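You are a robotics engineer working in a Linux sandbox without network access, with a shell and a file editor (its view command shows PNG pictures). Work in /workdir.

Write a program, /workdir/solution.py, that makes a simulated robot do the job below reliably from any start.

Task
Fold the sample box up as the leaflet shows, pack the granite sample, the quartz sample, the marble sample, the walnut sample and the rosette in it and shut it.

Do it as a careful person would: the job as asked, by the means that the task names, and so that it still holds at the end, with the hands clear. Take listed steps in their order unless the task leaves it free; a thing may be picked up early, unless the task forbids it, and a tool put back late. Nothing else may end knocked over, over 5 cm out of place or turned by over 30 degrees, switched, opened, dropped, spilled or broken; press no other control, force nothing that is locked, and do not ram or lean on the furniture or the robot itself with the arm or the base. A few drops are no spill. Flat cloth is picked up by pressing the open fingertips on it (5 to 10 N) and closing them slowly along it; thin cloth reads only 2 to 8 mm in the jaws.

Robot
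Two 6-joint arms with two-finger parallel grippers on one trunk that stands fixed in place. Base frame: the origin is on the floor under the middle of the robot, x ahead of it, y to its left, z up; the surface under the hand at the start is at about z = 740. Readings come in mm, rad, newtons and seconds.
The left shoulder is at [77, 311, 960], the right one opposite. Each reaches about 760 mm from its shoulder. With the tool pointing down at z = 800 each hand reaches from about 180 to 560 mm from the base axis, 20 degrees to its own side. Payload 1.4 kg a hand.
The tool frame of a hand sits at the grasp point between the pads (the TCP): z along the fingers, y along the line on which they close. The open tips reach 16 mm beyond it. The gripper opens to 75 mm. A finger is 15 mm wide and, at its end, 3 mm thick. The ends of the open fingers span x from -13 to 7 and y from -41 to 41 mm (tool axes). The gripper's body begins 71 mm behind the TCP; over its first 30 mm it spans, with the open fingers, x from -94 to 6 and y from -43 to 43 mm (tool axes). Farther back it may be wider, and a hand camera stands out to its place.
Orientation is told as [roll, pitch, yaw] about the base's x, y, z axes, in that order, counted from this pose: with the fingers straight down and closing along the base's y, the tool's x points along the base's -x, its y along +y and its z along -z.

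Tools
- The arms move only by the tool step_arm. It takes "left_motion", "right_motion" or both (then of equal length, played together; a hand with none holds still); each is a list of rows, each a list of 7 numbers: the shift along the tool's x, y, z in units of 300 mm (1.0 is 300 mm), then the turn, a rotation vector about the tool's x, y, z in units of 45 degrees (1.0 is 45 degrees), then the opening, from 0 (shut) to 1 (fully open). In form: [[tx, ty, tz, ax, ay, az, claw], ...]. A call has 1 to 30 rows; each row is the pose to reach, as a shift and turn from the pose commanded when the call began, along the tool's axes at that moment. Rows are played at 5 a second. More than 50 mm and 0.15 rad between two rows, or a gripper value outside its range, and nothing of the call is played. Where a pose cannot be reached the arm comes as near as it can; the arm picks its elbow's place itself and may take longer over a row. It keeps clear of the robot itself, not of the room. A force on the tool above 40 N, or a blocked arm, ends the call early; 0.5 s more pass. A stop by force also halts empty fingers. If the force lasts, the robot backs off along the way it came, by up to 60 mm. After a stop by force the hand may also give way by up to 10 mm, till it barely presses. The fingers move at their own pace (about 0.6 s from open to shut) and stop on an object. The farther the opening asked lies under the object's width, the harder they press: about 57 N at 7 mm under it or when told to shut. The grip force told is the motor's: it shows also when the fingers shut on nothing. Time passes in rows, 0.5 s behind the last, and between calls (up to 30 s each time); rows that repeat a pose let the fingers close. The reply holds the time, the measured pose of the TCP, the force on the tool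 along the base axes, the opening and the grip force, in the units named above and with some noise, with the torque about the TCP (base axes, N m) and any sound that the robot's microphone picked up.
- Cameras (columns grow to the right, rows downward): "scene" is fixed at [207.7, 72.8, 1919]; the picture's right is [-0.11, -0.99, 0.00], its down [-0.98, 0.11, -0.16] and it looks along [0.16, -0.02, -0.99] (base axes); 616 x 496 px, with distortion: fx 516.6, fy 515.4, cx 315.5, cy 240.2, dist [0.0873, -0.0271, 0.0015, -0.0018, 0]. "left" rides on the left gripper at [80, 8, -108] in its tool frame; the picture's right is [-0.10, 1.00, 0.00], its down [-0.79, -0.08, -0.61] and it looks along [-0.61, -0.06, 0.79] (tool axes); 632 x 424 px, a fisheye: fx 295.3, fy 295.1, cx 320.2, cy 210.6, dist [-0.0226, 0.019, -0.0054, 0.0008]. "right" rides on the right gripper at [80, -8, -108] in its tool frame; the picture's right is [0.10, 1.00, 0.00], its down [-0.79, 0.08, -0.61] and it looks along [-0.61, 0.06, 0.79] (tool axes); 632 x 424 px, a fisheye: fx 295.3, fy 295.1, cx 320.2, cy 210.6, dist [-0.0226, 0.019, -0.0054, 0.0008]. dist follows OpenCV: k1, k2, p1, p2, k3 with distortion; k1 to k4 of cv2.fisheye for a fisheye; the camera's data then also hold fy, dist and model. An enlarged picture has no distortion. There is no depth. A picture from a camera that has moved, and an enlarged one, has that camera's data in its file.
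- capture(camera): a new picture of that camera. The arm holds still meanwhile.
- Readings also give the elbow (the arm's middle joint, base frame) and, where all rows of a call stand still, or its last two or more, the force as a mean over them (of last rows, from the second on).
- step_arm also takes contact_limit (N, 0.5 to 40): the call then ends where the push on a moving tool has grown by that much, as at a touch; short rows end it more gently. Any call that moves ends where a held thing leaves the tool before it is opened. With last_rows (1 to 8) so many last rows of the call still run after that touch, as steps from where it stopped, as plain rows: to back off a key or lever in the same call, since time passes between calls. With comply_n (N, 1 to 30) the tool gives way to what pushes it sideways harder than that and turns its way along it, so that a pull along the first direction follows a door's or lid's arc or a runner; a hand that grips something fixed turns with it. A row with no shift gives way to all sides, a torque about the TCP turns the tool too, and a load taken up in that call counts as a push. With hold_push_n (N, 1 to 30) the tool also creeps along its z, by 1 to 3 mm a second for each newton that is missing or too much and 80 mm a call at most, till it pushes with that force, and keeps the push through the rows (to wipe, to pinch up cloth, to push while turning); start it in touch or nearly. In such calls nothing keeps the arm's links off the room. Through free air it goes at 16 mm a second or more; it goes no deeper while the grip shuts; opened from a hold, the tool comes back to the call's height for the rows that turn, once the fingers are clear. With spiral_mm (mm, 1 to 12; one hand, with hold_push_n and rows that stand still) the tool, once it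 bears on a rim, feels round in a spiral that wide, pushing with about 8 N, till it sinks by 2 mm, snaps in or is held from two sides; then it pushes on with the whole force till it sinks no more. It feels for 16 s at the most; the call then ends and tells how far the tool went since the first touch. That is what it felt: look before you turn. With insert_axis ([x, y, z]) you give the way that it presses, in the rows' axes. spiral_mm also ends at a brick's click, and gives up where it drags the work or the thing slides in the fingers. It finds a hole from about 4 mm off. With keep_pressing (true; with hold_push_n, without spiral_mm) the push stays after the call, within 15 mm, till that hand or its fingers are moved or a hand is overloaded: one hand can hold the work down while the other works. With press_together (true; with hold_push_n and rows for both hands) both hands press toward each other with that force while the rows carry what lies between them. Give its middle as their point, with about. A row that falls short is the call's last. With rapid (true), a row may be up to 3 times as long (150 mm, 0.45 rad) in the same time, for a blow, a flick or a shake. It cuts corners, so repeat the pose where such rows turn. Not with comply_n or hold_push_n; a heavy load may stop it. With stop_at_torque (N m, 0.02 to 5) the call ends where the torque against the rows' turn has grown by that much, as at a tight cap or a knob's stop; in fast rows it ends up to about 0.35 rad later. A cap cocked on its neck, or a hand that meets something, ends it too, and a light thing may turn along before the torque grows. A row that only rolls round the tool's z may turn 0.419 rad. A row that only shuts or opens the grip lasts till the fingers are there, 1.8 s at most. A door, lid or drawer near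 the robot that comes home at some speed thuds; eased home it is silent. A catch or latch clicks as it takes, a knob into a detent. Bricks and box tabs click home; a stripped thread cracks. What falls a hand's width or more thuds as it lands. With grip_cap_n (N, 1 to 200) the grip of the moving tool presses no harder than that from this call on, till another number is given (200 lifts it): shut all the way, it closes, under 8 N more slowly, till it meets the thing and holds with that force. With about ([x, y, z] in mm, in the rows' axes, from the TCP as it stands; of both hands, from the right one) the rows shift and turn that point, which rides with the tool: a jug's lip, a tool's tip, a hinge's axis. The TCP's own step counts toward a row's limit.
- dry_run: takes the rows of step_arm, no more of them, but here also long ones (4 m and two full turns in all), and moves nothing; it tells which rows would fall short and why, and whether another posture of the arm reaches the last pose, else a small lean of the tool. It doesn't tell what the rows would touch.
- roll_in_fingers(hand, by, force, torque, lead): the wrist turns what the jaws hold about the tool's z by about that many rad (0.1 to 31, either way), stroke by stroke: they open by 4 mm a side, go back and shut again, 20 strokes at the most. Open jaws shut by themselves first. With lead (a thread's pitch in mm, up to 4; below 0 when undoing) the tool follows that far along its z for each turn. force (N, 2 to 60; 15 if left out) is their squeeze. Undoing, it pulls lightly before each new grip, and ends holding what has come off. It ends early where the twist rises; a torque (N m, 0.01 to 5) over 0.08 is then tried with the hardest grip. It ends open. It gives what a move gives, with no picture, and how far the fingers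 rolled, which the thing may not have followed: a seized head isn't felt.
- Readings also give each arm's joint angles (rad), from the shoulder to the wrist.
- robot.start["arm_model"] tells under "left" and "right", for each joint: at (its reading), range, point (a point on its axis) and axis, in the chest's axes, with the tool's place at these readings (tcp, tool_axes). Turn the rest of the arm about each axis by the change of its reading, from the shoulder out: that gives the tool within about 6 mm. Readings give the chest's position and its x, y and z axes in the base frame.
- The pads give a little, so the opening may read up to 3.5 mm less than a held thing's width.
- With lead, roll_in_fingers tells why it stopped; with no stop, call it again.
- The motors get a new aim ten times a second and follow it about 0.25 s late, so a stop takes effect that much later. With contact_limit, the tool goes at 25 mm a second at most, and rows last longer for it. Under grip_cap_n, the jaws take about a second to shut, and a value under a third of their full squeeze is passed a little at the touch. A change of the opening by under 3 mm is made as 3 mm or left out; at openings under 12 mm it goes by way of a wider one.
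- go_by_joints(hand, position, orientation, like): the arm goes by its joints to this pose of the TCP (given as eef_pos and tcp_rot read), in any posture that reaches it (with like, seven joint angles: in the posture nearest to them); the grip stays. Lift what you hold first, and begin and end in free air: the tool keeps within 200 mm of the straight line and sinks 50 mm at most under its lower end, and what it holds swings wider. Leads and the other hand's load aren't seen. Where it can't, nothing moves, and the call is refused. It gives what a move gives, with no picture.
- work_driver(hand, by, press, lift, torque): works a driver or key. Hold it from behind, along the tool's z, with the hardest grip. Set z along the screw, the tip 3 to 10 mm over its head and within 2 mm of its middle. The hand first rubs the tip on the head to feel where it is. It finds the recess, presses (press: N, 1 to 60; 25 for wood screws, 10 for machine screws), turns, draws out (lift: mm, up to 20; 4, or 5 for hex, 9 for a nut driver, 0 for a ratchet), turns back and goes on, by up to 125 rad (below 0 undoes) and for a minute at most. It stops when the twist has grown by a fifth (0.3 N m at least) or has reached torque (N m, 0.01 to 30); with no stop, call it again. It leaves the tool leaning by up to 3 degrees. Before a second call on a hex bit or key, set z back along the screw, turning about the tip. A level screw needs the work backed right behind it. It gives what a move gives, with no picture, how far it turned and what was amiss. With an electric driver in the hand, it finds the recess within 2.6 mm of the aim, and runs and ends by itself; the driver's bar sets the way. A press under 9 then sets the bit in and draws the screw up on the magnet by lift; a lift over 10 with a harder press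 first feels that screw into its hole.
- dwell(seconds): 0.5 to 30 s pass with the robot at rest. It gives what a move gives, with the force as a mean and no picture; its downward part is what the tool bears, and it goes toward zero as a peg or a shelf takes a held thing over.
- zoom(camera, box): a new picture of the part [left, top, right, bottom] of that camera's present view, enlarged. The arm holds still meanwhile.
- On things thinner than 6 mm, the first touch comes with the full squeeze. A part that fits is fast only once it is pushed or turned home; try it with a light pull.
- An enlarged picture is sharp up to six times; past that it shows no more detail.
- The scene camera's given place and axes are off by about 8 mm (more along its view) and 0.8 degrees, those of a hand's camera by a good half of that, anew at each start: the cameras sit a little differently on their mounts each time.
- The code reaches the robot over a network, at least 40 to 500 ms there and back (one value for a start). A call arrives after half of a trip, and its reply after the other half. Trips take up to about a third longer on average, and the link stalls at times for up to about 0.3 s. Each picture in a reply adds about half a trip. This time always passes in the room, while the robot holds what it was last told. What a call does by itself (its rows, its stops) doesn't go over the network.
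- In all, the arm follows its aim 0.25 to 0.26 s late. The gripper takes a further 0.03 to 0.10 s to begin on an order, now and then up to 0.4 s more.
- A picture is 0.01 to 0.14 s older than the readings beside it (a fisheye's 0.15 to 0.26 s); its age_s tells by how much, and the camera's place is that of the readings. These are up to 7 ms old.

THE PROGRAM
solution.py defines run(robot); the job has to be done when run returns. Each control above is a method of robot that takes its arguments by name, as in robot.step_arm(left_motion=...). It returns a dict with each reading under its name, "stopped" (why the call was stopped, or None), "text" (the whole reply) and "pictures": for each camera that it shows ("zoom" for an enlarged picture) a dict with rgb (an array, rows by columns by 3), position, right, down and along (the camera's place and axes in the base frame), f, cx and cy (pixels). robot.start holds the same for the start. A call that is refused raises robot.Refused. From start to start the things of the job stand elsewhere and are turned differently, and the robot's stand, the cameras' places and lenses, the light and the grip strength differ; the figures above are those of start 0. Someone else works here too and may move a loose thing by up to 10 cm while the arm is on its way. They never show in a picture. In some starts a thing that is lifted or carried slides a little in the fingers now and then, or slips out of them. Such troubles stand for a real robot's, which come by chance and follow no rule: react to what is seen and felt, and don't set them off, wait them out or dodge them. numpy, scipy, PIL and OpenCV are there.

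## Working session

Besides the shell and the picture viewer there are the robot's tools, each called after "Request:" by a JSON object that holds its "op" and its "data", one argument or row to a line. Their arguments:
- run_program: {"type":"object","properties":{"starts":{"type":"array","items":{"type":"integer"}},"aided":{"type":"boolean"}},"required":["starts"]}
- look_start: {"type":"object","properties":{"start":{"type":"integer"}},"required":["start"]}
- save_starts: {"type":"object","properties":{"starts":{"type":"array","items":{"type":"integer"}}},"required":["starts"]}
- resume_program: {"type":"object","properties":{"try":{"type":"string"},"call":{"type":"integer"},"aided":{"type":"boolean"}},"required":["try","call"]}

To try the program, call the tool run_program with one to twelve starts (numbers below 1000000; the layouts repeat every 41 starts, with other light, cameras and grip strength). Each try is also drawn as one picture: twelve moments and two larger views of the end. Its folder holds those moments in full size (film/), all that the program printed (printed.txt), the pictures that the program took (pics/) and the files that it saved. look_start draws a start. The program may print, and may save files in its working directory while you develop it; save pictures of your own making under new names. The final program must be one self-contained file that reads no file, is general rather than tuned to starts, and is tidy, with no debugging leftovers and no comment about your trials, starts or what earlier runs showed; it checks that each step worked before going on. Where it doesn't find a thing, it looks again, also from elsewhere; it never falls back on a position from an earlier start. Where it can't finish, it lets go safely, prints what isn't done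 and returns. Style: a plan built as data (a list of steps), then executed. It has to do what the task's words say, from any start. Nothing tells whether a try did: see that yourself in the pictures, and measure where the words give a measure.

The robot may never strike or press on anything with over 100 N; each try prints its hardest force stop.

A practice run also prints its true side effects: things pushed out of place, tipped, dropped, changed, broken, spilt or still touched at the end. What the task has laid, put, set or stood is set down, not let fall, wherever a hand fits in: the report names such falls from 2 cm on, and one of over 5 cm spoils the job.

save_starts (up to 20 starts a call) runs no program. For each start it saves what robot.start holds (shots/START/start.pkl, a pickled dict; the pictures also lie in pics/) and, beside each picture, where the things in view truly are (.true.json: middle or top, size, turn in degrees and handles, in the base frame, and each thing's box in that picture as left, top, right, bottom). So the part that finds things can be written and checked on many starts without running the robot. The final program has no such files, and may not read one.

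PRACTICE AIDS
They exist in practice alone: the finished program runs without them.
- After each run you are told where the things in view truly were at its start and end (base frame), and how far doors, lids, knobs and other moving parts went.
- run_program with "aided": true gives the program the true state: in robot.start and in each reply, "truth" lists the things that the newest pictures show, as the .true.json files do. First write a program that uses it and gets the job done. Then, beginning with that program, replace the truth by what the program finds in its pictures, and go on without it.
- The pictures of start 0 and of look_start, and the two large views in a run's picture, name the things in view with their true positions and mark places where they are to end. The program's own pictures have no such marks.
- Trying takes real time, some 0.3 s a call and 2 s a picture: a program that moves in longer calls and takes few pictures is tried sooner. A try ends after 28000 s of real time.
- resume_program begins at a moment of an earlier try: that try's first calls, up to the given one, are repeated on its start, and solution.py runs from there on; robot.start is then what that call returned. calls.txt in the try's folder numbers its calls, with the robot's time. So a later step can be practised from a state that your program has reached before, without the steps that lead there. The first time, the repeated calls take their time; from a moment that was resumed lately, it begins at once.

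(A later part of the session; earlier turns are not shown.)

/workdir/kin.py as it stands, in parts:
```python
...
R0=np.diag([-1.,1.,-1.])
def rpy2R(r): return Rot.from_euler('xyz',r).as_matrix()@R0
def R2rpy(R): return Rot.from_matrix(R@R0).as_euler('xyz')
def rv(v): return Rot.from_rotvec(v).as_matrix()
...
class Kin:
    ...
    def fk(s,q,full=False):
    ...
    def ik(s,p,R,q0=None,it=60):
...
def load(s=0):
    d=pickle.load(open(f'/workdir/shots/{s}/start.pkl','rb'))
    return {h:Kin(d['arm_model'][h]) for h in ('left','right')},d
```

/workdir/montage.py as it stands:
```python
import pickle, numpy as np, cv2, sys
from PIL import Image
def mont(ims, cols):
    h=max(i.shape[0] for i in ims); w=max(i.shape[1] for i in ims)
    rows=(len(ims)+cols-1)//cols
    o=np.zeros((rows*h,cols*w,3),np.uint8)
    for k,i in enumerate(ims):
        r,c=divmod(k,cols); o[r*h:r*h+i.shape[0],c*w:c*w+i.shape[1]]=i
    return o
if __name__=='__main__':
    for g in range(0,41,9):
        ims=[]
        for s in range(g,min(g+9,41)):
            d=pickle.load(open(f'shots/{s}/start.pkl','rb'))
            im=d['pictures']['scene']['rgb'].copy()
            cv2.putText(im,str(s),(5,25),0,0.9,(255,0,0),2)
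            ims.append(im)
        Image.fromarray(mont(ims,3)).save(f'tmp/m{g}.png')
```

```bash
cd /workdir; python3 - <<'EOF'
from kin import *
np.set_printoptions(precision=3,suppress=True,linewidth=200)
K,d=load(0)
k=K['right']
for q in ([1.0,-0.3,1.3,0.57,1.57,0],[1.0,-0.3,1.3,0.57,1.57,1.57],[1.0,-0.3,1.3,0.57,1.57,-1.57],[1.0,-0.3,1.3,-1.0,1.57,0],[1.0,-0.3,1.3,0.0,1.57,0]):
    p,R=k.fk(q); print(p,R[:,2],R2rpy(R))
EOF
cat > solution.py <<'EOF'
import numpy as np, pickle, cv2, os
EOF
sed -e '/^def load/,$d' kin.py >> solution.py
cat >> solution.py <<'EOF'
def proj(p,X):
    d=np.array(X,float)-p['position']
    x,y,z=d@p['right'],d@p['down'],d@p['along']
    return p['cx']+p['f']*x/z,p['cy']+p['f']*y/z
def run(robot):
    print(os.getcwd())
    k=Kin(robot.start['arm_model']['right'])
    sc=robot.start['pictures']['scene']
    out=[]
    for q,w in (([1.0,-0.1,1.5,0.03,1.57,0],1),([1.0,-0.1,1.5,0.03,1.57,1.57],1),([1.0,-0.1,1.5,0.03,1.57,-1.57],1),([1.0,-0.1,1.5,0.03,1.57,0],0),([1.0,-0.1,1.5,0.03,1.57,2.0],0),([1.0,-0.3,1.5,-1.2,1.57,0],1),([1.0,-0.3,1.5,-1.2,1.57,0],0)):
        p,R=k.fk(q)
        try:
            r=robot.go_by_joints(hand='right',position=p.tolist(),orientation=R2rpy(R).tolist())
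        except robot.Refused as e:
            print(e); continue
        r=robot.step_arm(right_motion=[[0,0,0,0,0,0,w]])
        print(r['text'],r['pictures'].keys())
        u,v=proj(sc,p-R[:,2]*70)
        z=robot.zoom(camera='scene',box=[u-125,v-100,u+125,v+100])
        u,v=proj(sc,p-R[:,2]*30)
        z2=robot.zoom(camera='scene',box=[u-55,v-45,u+55,v+45])
        h=robot.capture(camera='right')
        out.append((r,z,z2,h))
    pickle.dump(out,open('out.pkl','wb'))
EOF
```

```text
[ 252.333   -0.325 1351.152] [0.54  0.842 0.001] [-3.079 -1.57  -2.203]
[ 215.213   23.433 1395.19 ] [0.54  0.842 0.001] [ 1.572 -0.001 -0.57 ]
[ 289.418  -24.14  1395.189] [0.54  0.842 0.001] [-1.572 -0.001  2.571]
[ 146.298 -165.457 1635.373] [-0.001  0.     1.   ] [-3.141 -0.    -2.142]
[ 244.605  -12.361 1487.793] [0.454 0.708 0.54 ] [-3.141 -1.    -2.142]
```

Request:
{"op": "run_program", "data": {
  "starts": [0]
}}

```text
start 0: the program crashed; ended at 15 s after 28 calls; force stops 0; side effects: none; picture: runs/006_start0/film.png
truly, at the start (base frame, mm): sample box middle [399.0, -193.0, 741.0], turned -167.0 degrees; granite sample middle [539.0, 104.0, 750.0], turned -14.0 degrees; sample box inside top [400.0, -194.0, 743.0], turned -167.0 degrees; quartz sample middle [652.0, 25.0, 750.0], turned 80.0 degrees; marble sample middle [311.0, 48.0, 750.0], turned 41.0 degrees; walnut sample middle [427.0, 92.0, 749.0], turned 48.0 degrees; rosette middle [589.0, 204.0, 750.0], turned -133.0 degrees; sample box right front ear middle [256.0, -117.0, 741.0], turned to -0.0 degrees (shut 90.0, open 0.0); sample box wall top middle [368.0, -60.0, 741.0], turned to -0.0 degrees (shut 90.0, open 0.0); sample box front wall middle [374.0, -89.0, 741.0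], turned to -0.0 degrees (shut 90.0, open 0.0); sample box right side middle [281.0, -221.0, 741.0], turned to 0.0 degrees (shut 90.0, open 0.0); sample box inner wall middle [361.0, -33.0, 741.0], turned to -0.0 degrees (shut 90.0, open 0.0); sample box right back ear middle [306.0, -325.0, 741.0], turned to 0.0 degrees (shut 90.0, open 0.0); sample box left front ear middle [493.0, -60.0, 741.0], turned to -0.0 degrees (shut 90.0, open 0.0); sample box back wall middle [424.0, -297.0, 741.0], turned to -0.0 degrees (shut 90.0, open 0.0); sample box left side middle [518.0, -164.0, 741.0], turned to 0.0 degrees (shut 90.0, open 0.0)
truly, at the end (base frame, mm): sample box middle [399.0, -193.0, 741.0], turned -167.0 degrees; granite sample middle [539.0, 104.0, 750.0], turned -14.0 degrees; sample box inside top [400.0, -194.0, 743.0], turned -167.0 degrees; quartz sample middle [652.0, 25.0, 750.0], turned 80.0 degrees; marble sample middle [311.0, 48.0, 750.0], turned 41.0 degrees; walnut sample middle [427.0, 92.0, 749.0], turned 48.0 degrees; rosette middle [589.0, 204.0, 750.0], turned -133.0 degrees
truly, parts that move: sample box right front ear turns from 90 (shut) to 0 (open) degrees: -0 at the start, -0 to -0 on the way, -0 at the end; sample box wall top turns from 90 (shut) to 0 (open) degrees: -0 at the start, -0 to -0 on the way, -0 at the end; sample box front wall turns from 90 (shut) to 0 (open) degrees: -0 at the start, -0 to -0 on the way, -0 at the end; sample box right side turns from 90 (shut) to 0 (open) degrees: 0 at the start, 0 to 0 on the way, 0 at the end; sample box inner wall turns from 90 (shut) to 0 (open) degrees: -0 at the start, -0 to -0 on the way, -0 at the end; sample box right back ear turns from 90 (shut) to 0 (open) degrees: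 0 at the start, 0 to 0 on the way, 0 at the end; sample box left front ear turns from 90 (shut) to 0 (open) degrees: -0 at the start, -0 to -0 on the way, -0 at the end; sample box back wall turns from 90 (shut) to 0 (open) degrees: -0 at the start, -0 to -0 on the way, -0 at the end
oints allow a turn about the tool's z of: [1.92, -1.92]
chest position: [0.0, -0.0, 960.0]
chest axes: [[1.0, 0.0, 0.0], [0.0, 1.0, 0.0], [0.0, 0.0, 1.0]] dict_keys([])
time_s: 12.3
left_eef_pos: [334.1, 516.4, 952.0]
left_tcp_rot: [0.016, -0.002, 0.002]
left_wrist_force: [0.0, 0.6, 0.3]
left_mean force: [-0.27, -0.15, -0.03]
left_wrist_torque: [0.04, 0.0, -0.01]
left_gripper_width: 75.0
left_grip_force: 0.0
left_joint angles: [-0.593, 0.431, 0.0, 1.412, 1.29, 1.583, -0.59]
left_elbow: [168.0, 373.1, 1200.0]
right_eef_pos: [274.8, 109.0, 1375.1]
right_tcp_rot: [1.724, 0.422, -0.506]
right_wrist_force: [-0.2, -0.1, -1.1]
right_mean force: [0.21, -0.45, -1.22]
right_wrist_torque: [-0.02, 0.03, 0.06]
right_gripper_width: 0.0
right_grip_force: 44.0
right_joint angles: [1.0, -0.099, 0.0, 1.499, 0.031, 1.571, 1.998]
right_elbow: [57.1, -305.1, 1223.1]
right joints allow a turn about the tool's z of: [0.0, -4.014]
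chest position: [0.0, -0.0, 960.0]
chest axes: [[1.0, 0.0, 0.0], [0.0, 1.0, 0.0], [0.0, 0.0, 1.0]] dict_keys([])
time_s: 15.2
left_eef_pos: [334.1, 516.4, 952.0]
left_tcp_rot: [0.016, -0.002, 0.002]
left_wrist_force: [0.7, -0.3, -0.2]
left_mean force: [-0.17, -0.29, -0.08]
left_wrist_torque: [-0.02, -0.03, 0.01]
left_gripper_width: 75.0
left_grip_force: 0.1
left_joint angles: [-0.593, 0.431, 0.0, 1.412, 1.29, 1.583, -0.59]
left_elbow: [168.0, 373.1, 1200.0]
right_eef_pos: [164.3, -138.1, 1597.1]
right_tcp_rot: [3.14, 0.0, -2.143]
right_wrist_force: [0.7, 0.3, -0.3]
right_mean force: [-0.3, -0.1, -0.46]
right_wrist_torque: [0.02, 0.01, 0.0]
right_gripper_width: 75.0
right_grip_force: 0.0
right_joint angles: [1.0, -0.3, 0.0, 1.501, -1.203, 1.573, -0.002]
right_elbow: [28.9, -348.9, 1212.0]
right joints allow a turn about the tool's z of: [1.745, -1.745]
chest position: [0.0, -0.0, 960.0]
chest axes: [[1.0, 0.0, 0.0], [0.0, 1.0, 0.0], [0.0, 0.0, 1.0]] dict_keys([])
Traceback (most recent call last):
  File "solution.py", line 53, in run
    z=robot.zoom(camera='scene',box=[u-125,v-100,u+125,v+100])
Refused: 729.087153664768 is not a number from 0 to 616
```

```bash
cd /workdir; head -3 runs/006_start0/printed.txt; ls runs/006_start0/pics | grep png | tr '\n' ' '; python3 - <<'EOF'
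from montage import *
import glob
fs=sorted(glob.glob('runs/006_start0/pics/*zoom.png'))
ims=[np.array(Image.open(f).convert('RGB')) for f in fs]
Image.fromarray(mont([ims[i] for i in (0,2,4,6,1,3,5,7)][:8],4)).resize((2000,812)).save('tmp/a.png')
EOF
```

```text
/workdir/runs/006_start0
time_s: 2.0
left_eef_pos: [334.1, 516.4, 952.0]
000_left.png 000_right.png 000_scene.png 003_zoom.png 004_zoom.png 005_right.png 008_zoom.png 009_zoom.png 010_right.png 014_zoom.png 015_zoom.png 016_right.png 019_zoom.png 020_zoom.png 021_right.png 025_zoom.png 026_zoom.png 027_right.png 
```

View /workdir/tmp/a.png

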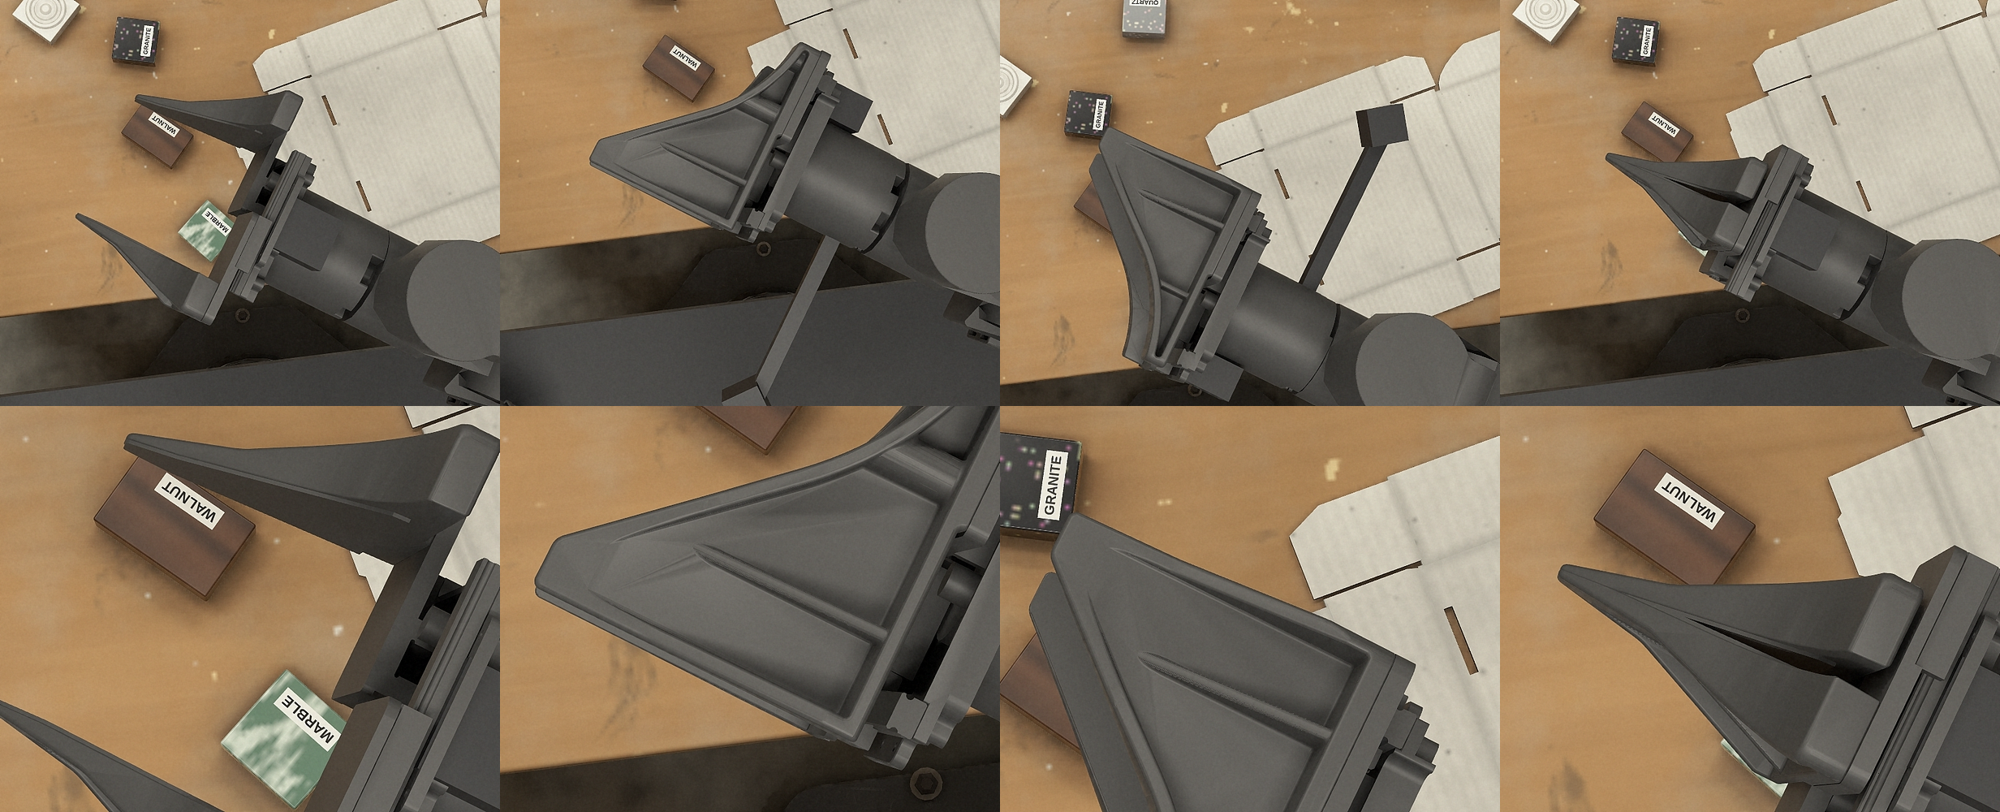

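```bash
cd /workdir; cat > vis.py <<'EOF'
import json, numpy as np, cv2
from PIL import Image
def loadpic(f):
    p=json.load(open(f[:-4]+'.json')); p={k:(np.array(v) if isinstance(v,list) else v) for k,v in p.items()}
    p['rgb']=np.array(Image.open(f).convert('RGB')); return p
def project(p,X):
    d=np.asarray(X,float)-p['position']
    x,y,z=d@p['right'],d@p['down'],d@p['along']
    m=p.get('model'); k=p.get('dist')
    if m=='fisheye':
        r=np.hypot(x,y)+1e-9; th=np.arctan2(r,z); t2=th*th
        s=th*(1+t2*(k[0]+t2*(k[1]+t2*(k[2]+t2*k[3]))))/r; a,b=x*s,y*s
    else:
        a,b=x/z,y/z
        if m=='radial':
            r2=a*a+b*b; s=1+r2*(k[0]+r2*(k[1]+r2*k[4]))
            a,b=a*s+2*k[2]*a*b+k[3]*(r2+2*a*a),b*s+k[2]*(r2+2*b*b)+2*k[3]*a*b
    return np.stack([p['cx']+p['f']*a,p['cy']+p.get('fy',p['f'])*b],-1)
def ortho(p,o,ex,ey,xr,yr,s=4,grid=10):
    xs=np.arange(xr[0],xr[1],1/s); ys=np.arange(yr[0],yr[1],1/s)
    X=np.array(o)+xs[None,:,None]*np.array(ex)+ys[:,None,None]*np.array(ey)
    uv=project(p,X).astype(np.float32)
    im=cv2.remap(p['rgb'],uv[...,0],uv[...,1],cv2.INTER_CUBIC)
    if grid:
        ov=im.copy()
        for x in range(int(np.ceil(xr[0]/grid))*grid,int(xr[1]),grid):
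            u=int(round((x-xr[0])*s)); cv2.line(ov,(u,0),(u,len(ys)),(255,0,0) if x==0 else (0,255,255),1)
            if x%(2*grid)==0: cv2.putText(im,str(x),(u-10,12),0,0.4,(255,255,0),1);cv2.putText(ov,str(x),(u-10,12),0,0.4,(255,255,0),1)
        for y in range(int(np.ceil(yr[0]/grid))*grid,int(yr[1]),grid):
            v=int(round((y-yr[0])*s)); cv2.line(ov,(0,v),(len(xs),v),(255,0,0) if y==0 else (0,255,255),1)
            if y%(2*grid)==0: cv2.putText(im,str(y),(0,v+4),0,0.4,(255,255,0),1);cv2.putText(ov,str(y),(0,v+4),0,0.4,(255,255,0),1)
        im=cv2.addWeighted(im,0.7,ov,0.3,0)
    return im
EOF
python3 - <<'EOF'
from vis import *; from kin import *; from montage import mont
import re
t=open('runs/006_start0/printed.txt').read()
P=[np.array(eval(x)) for x in re.findall(r'right_eef_pos: (.*)',t)]; R=[rpy2R(eval(x)) for x in re.findall(r'right_tcp_rot: (.*)',t)]
ims=[]
for i,n,ax,off in ((0,3,1,0),(1,8,0,39),(2,14,0,39),(3,19,1,0)):
    p=loadpic(f'runs/006_start0/pics/{n:03d}_zoom.png')
    p['rgb']=np.clip(p['rgb']*1.5,0,255).astype(np.uint8)
    up=R[i][:,1]*np.sign(R[i][2,1])
    ims.append(ortho(p,P[i]+up*off,R[i][:,2],R[i][:,ax],(-180,40),(-110,110) if ax==0 else (-80,80),s=4))
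Image.fromarray(mont([ims[1],ims[2],ims[0],ims[3]],2)[:1520]).save('tmp/a.png')
EOF
```

```text
(no output)
```

View /workdir/tmp/a.png

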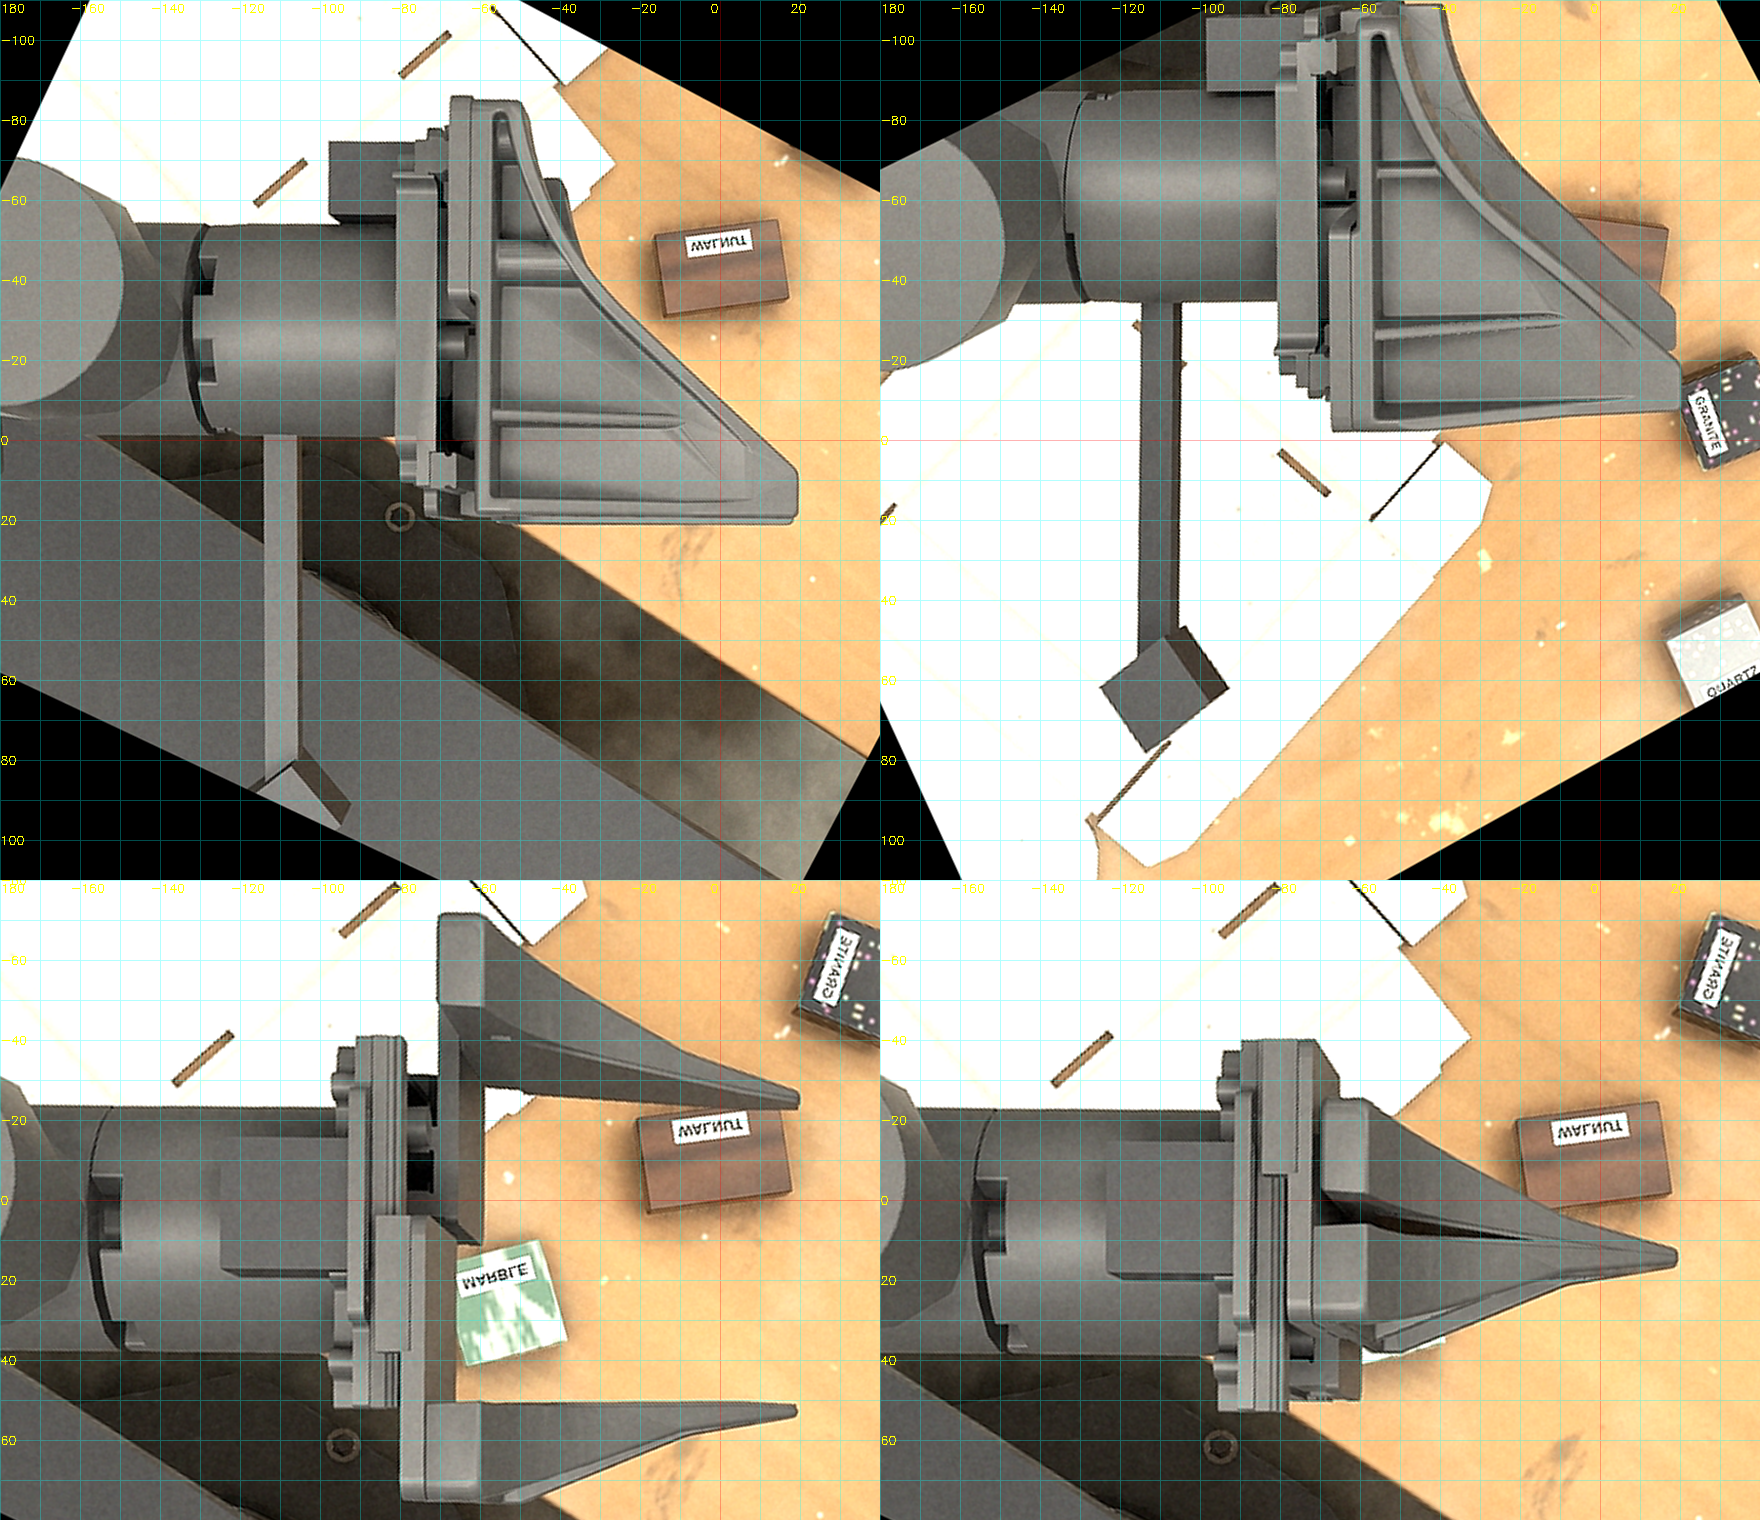

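```bash
cd /workdir
python3 - <<'EOF'
from vis import *; from kin import *; from montage import mont
a=np.radians(-167); ex=np.array([np.cos(a),np.sin(a),0]); ey=np.array([-np.sin(a),np.cos(a),0])
p=loadpic('runs/004_start0/pics/004_zoom.png')
im=ortho(p,[399,-193,743],ey,ex,(-220,360),(-180,180),s=3)
Image.fromarray(im).save('tmp/a.png')
EOF
```

```text
(no output)
```

View /workdir/tmp/a.png

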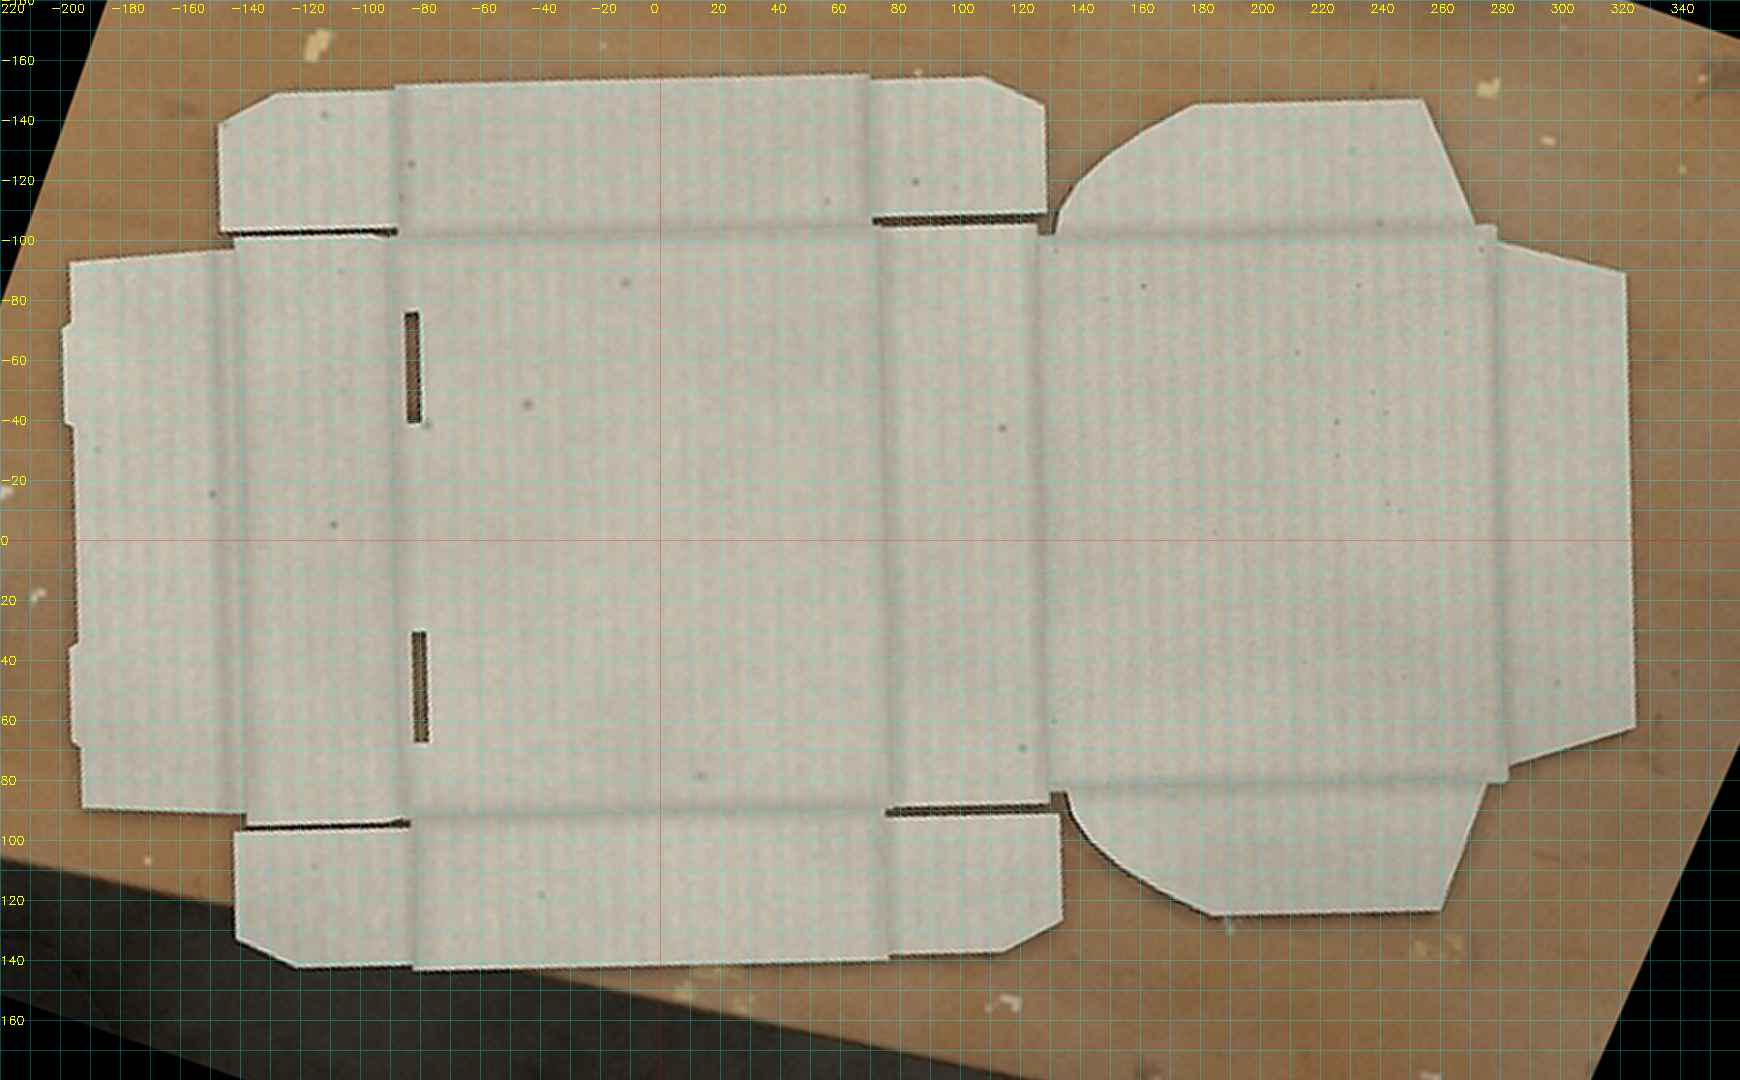

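```bash
cd /workdir; python3 - <<'EOF'
import numpy as np
np.set_printoptions(precision=1,suppress=True,linewidth=200)
pairs={'tab_in_root':((74,425),(77,644)),'tab_in':((65,422),(70,648)),'tab_out':((62,329),(72,742)),'tab_out_root':((71,324),(81,748)),
'inner_corner':((70,262),(82,806)),'inner_root':((234,250),(246,815)),'fw_corner':((235,238),(247,824)),'slit_f':((397,236),(410,820)),'slit_f2':((397,228),(410,828)),
'ear_f_in':((221,231),(234,832)),'ear_f1':((218,123),(236,938)),'ear_f2':((276,94),(296,968)),'ear_f3':((395,89),(413,966)),'side_f':((395,86),(413,971)),
'side_b':((869,73),(889,960)),'ear_b3':((870,79),(889,955)),'ear_b2':((985,76),(1004,951)),'ear_b1':((1045,105),(1063,919)),'ear_b_in':((1047,211),(1060,813)),
'slit_b2':((872,216),(885,818)),'slit_b':((872,225),(885,809)),'bw_corner':((1037,223),(1050,804)),'lid0':((1038,235),(1050,793)),'wing0':((1055,234),(1067,791)),
'w1':((1061,211),(1072,816)),'w2':((1079,182),(1094,846)),'w3':((1108,155),(1122,869)),'w4':((1147,128),(1165,895)),'w5':((1195,104),(1213,916)),'w6':((1423,99),(1442,910)),'w7':((1475,224),(1486,783)),
'lid1':((1496,224),(1508,782)),'flap0':((1497,240),(1508,766)),'flap1':((1626,273),(1636,727)),
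'slot1':((404,312),(415,743)),'slot2':((419,312),(429,743)),'slot3':((422,423),(426,631)),'slot4':((407,424),(412,632))}
A=np.array([v[0] for v in pairs.values()])/3;B=np.array([v[1] for v in pairs.values()])/3
M=(A+B)/2; c=M.mean(0); u,s,vt=np.linalg.svd(M-c); ey=vt[0]*np.sign(vt[0][0]); ex=np.array([-ey[1],ey[0]])
y=(M-c)@ey; x=(B-A)@ex/2
k=list(pairs); y=y-(y[k.index('side_f')]+y[k.index('side_b')])/2
for n,a,b,d in zip(k,x,y,(B-A)@ey): print(n,round(a,1),round(b,1),round(d,1))
EOF
```

```text
tab_in_root 36.5 -188.7 -0.6
tab_in 37.7 -191.4 -0.0
tab_out 68.9 -191.5 0.2
tab_out_root 70.7 -188.6 0.2
inner_corner 90.7 -188.5 -0.1
inner_root 94.2 -133.9 -0.2
fw_corner 97.7 -133.5 -0.4
slit_f 97.4 -79.4 -0.0
slit_f2 100.0 -79.4 -0.2
ear_f_in 100.2 -138.0 -0.2
ear_f1 135.9 -138.2 -0.1
ear_f2 145.7 -118.5 0.1
ear_f3 146.2 -79.2 -0.6
side_f 147.5 -79.2 -0.6
side_b 147.9 79.2 0.0
ear_b3 146.0 79.4 -0.2
ear_b2 145.9 117.7 -0.2
ear_b1 135.7 137.5 -0.1
ear_b_in 100.4 137.4 -0.2
slit_b2 100.4 79.0 -0.2
slit_b 97.4 79.0 -0.0
bw_corner 96.9 134.0 -0.0
lid0 93.0 134.2 -0.2
wing0 92.9 139.9 -0.2
w1 100.8 141.7 -0.9
w2 110.7 148.4 0.0
w3 119.0 157.9 -0.7
w4 127.9 171.5 0.3
w5 135.4 187.5 -0.1
w6 135.2 263.7 0.3
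w7 93.2 279.7 -0.5
lid1 93.0 286.9 -0.2
flap0 87.7 287.1 -0.3
flap1 75.7 329.9 -0.1
slot1 71.9 -77.4 0.4
slot2 71.9 -72.5 0.1
slot3 34.7 -72.5 -0.2
slot4 34.7 -77.4 0.1
```

View /workdir/runs/006_start0/pics/021_right.png

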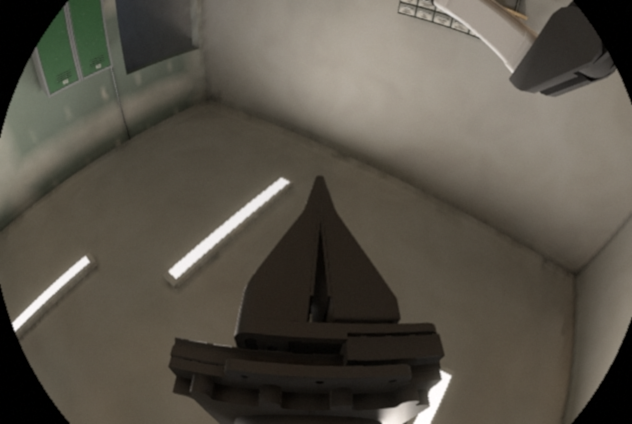

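```bash
cd /workdir
python3 - <<'EOF'
from montage import *
ims=[]
for s in range(9,41):
    d=pickle.load(open(f'shots/{s}/start.pkl','rb'))
    im=cv2.resize(d['pictures']['scene']['rgb'],None,fx=0.53,fy=0.53,interpolation=cv2.INTER_AREA)
    cv2.putText(im,str(s),(5,20),0,0.7,(255,0,0),2)
    ims.append(im)
Image.fromarray(mont(ims,6)).save('tmp/a.png')
EOF
```

```text
(no output)
```

View /workdir/tmp/a.png

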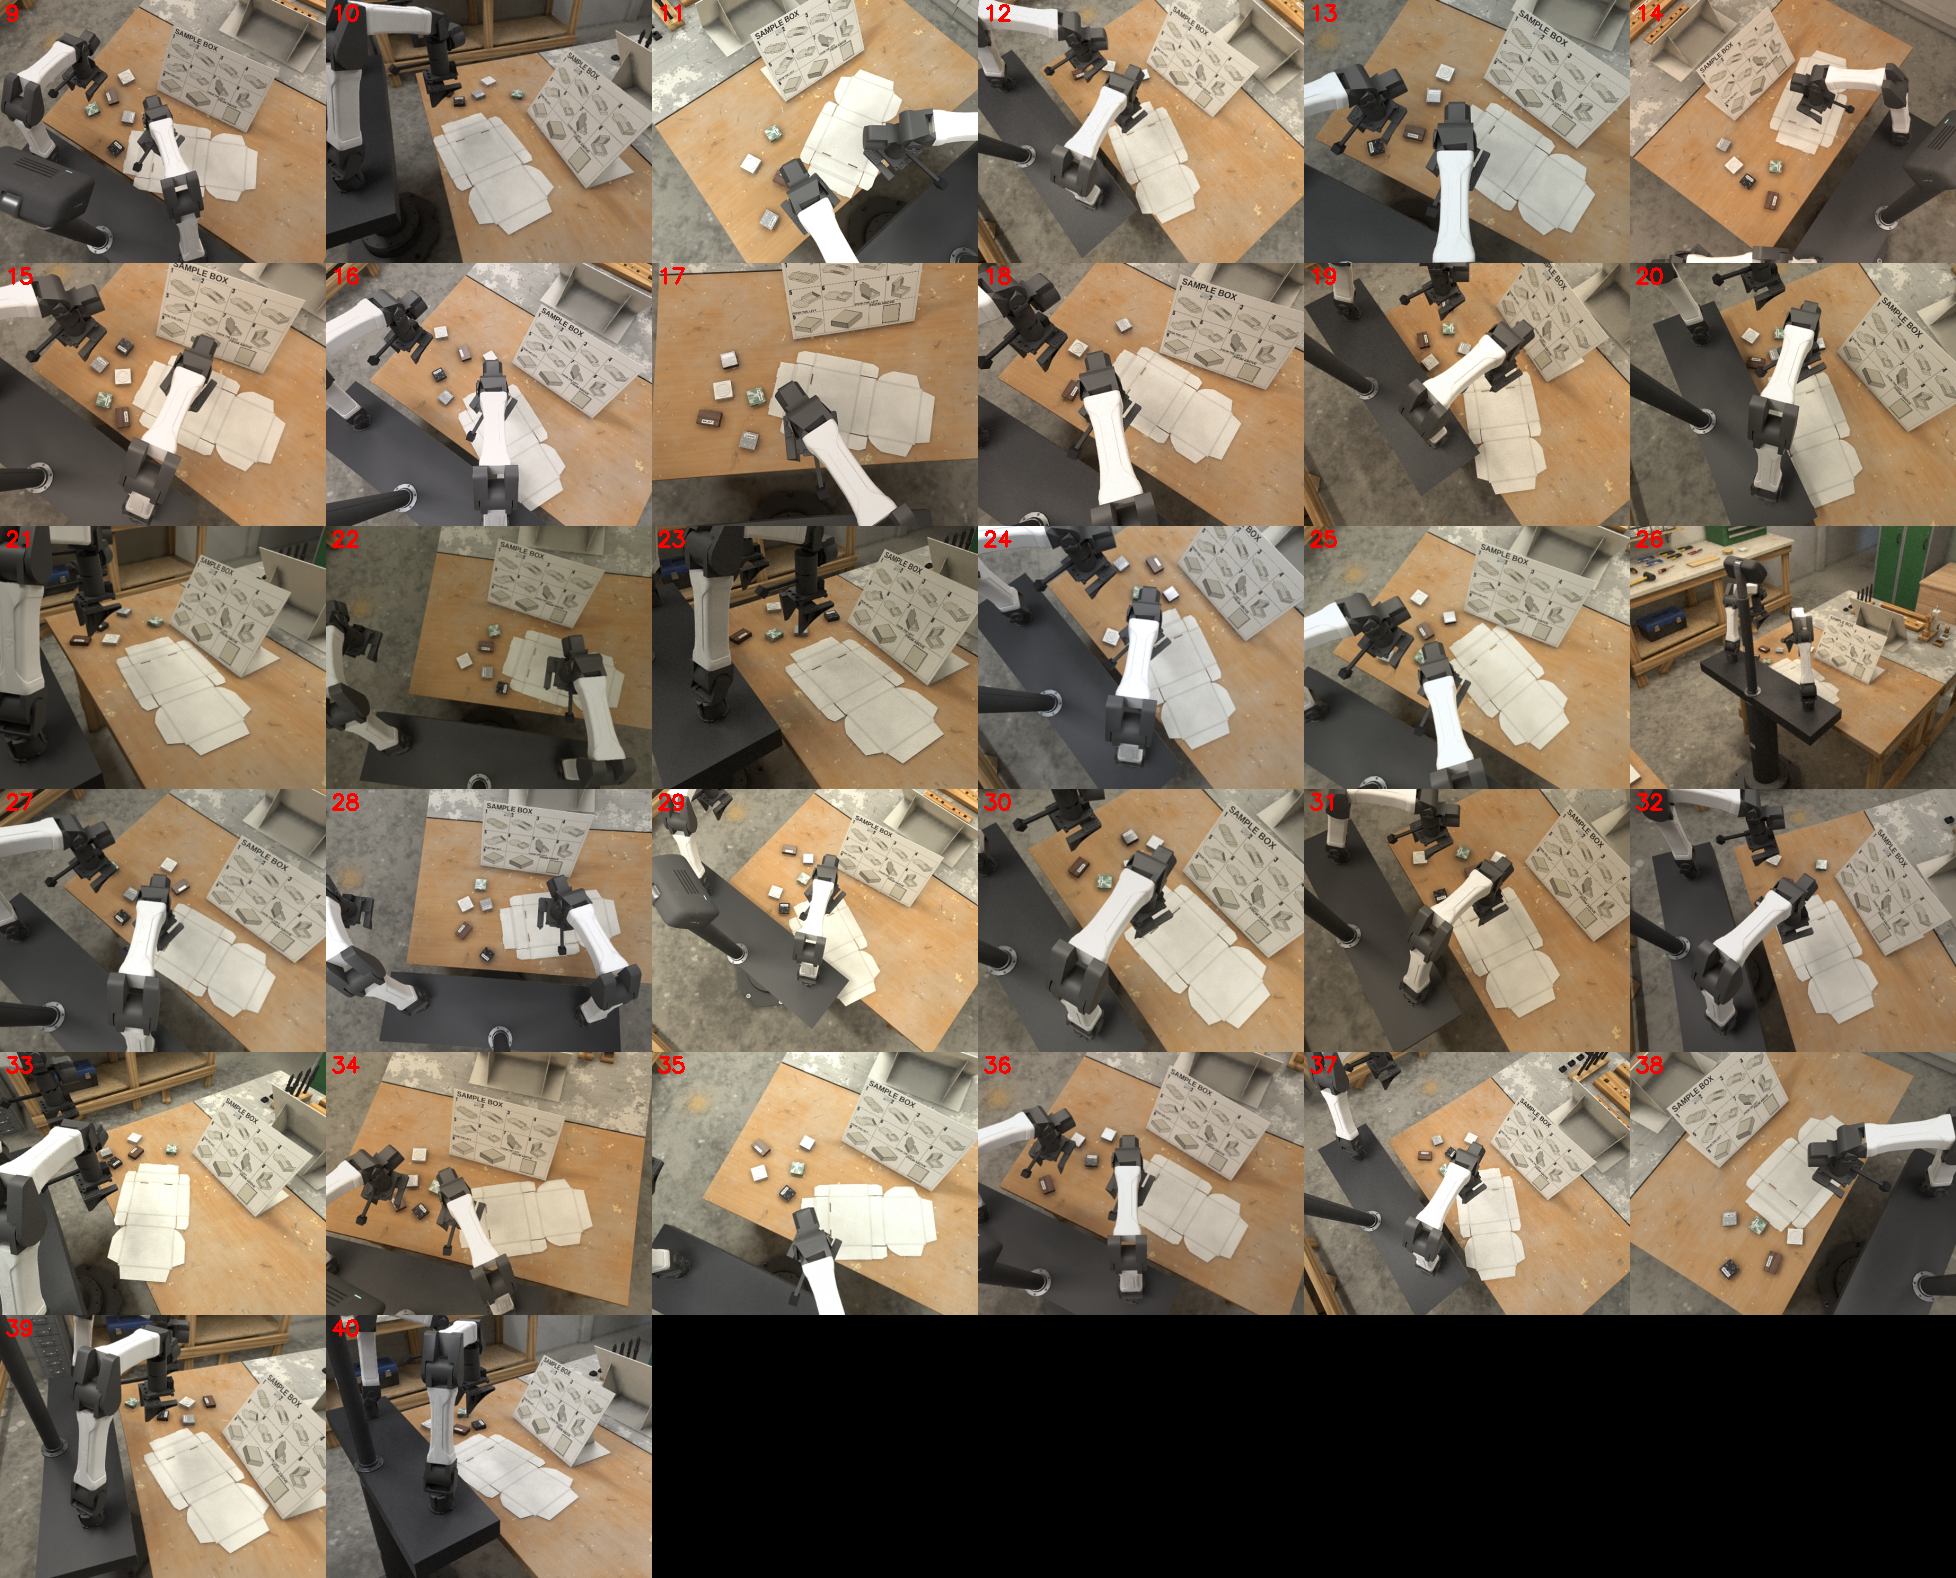

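```bash
cd /workdir
sed -e '/^def load/,$d' kin.py > solution.py
cat >> solution.py <<'EOF'
def run(robot):
    K={h:Kin(robot.start['arm_model'][h]) for h in ('left','right')}
    T={t['name']:t for t in robot.start['truth']}
    c=np.array(T['sample box']['centre'])
    rng=np.random.default_rng(1)
    out=[]
    park={'left':[200,520,1000],'right':[200,-520,1000]}
    for h in K: robot.go_by_joints(hand=h,position=park[h],orientation=[0,0,0])
    out.append(('scene',robot.capture(camera='scene'),None))
    for h in K:
        n=0
        while n<26:
            p=c+[rng.uniform(-130,90),rng.uniform(-130,180),rng.uniform(70,200)]
            if p[0]<240 or p[0]>520: continue
            az=np.arctan2(p[1]-K[h].pt[0][1],p[0]-60)
            R=rv([0,0,az])@rv([rng.uniform(-0.6,0.6),0,0])@rv([0,rng.uniform(-0.7,0.4),0])@rv([0,0,rng.uniform(-1.9,1.9)])@R0
            q,e=K[h].ik(p,R,[0,0.5,1.2,0.5,1.57,0])
            if e>1e-3 or np.any(q<K[h].rng[:,0]+0.05) or np.any(q>K[h].rng[:,1]-0.05): continue
            cam=p+R@[80,0,-108]; al=R@[-0.61,0,0.79]
            if al[2]>-0.6: continue
            hit=cam+al*(741-cam[2])/al[2]
            if np.linalg.norm(hit-c)>130: continue
            try: r=robot.go_by_joints(hand=h,position=p.tolist(),orientation=R2rpy(R).tolist())
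            except robot.Refused as e:
                print(e); continue
            r=robot.dwell(seconds=0.5)
            pic=robot.capture(camera=h)
            out.append((h,pic,r,p,R,q)); n+=1
        robot.go_by_joints(hand=h,position=(p+[0,0,60]).tolist(),orientation=R2rpy(R).tolist())
        robot.go_by_joints(hand=h,position=park[h],orientation=[0,0,0])
    pickle.dump((robot.start,out),open('out.pkl','wb'))
    print(pic.keys())
EOF
```

```text
(no output)
```

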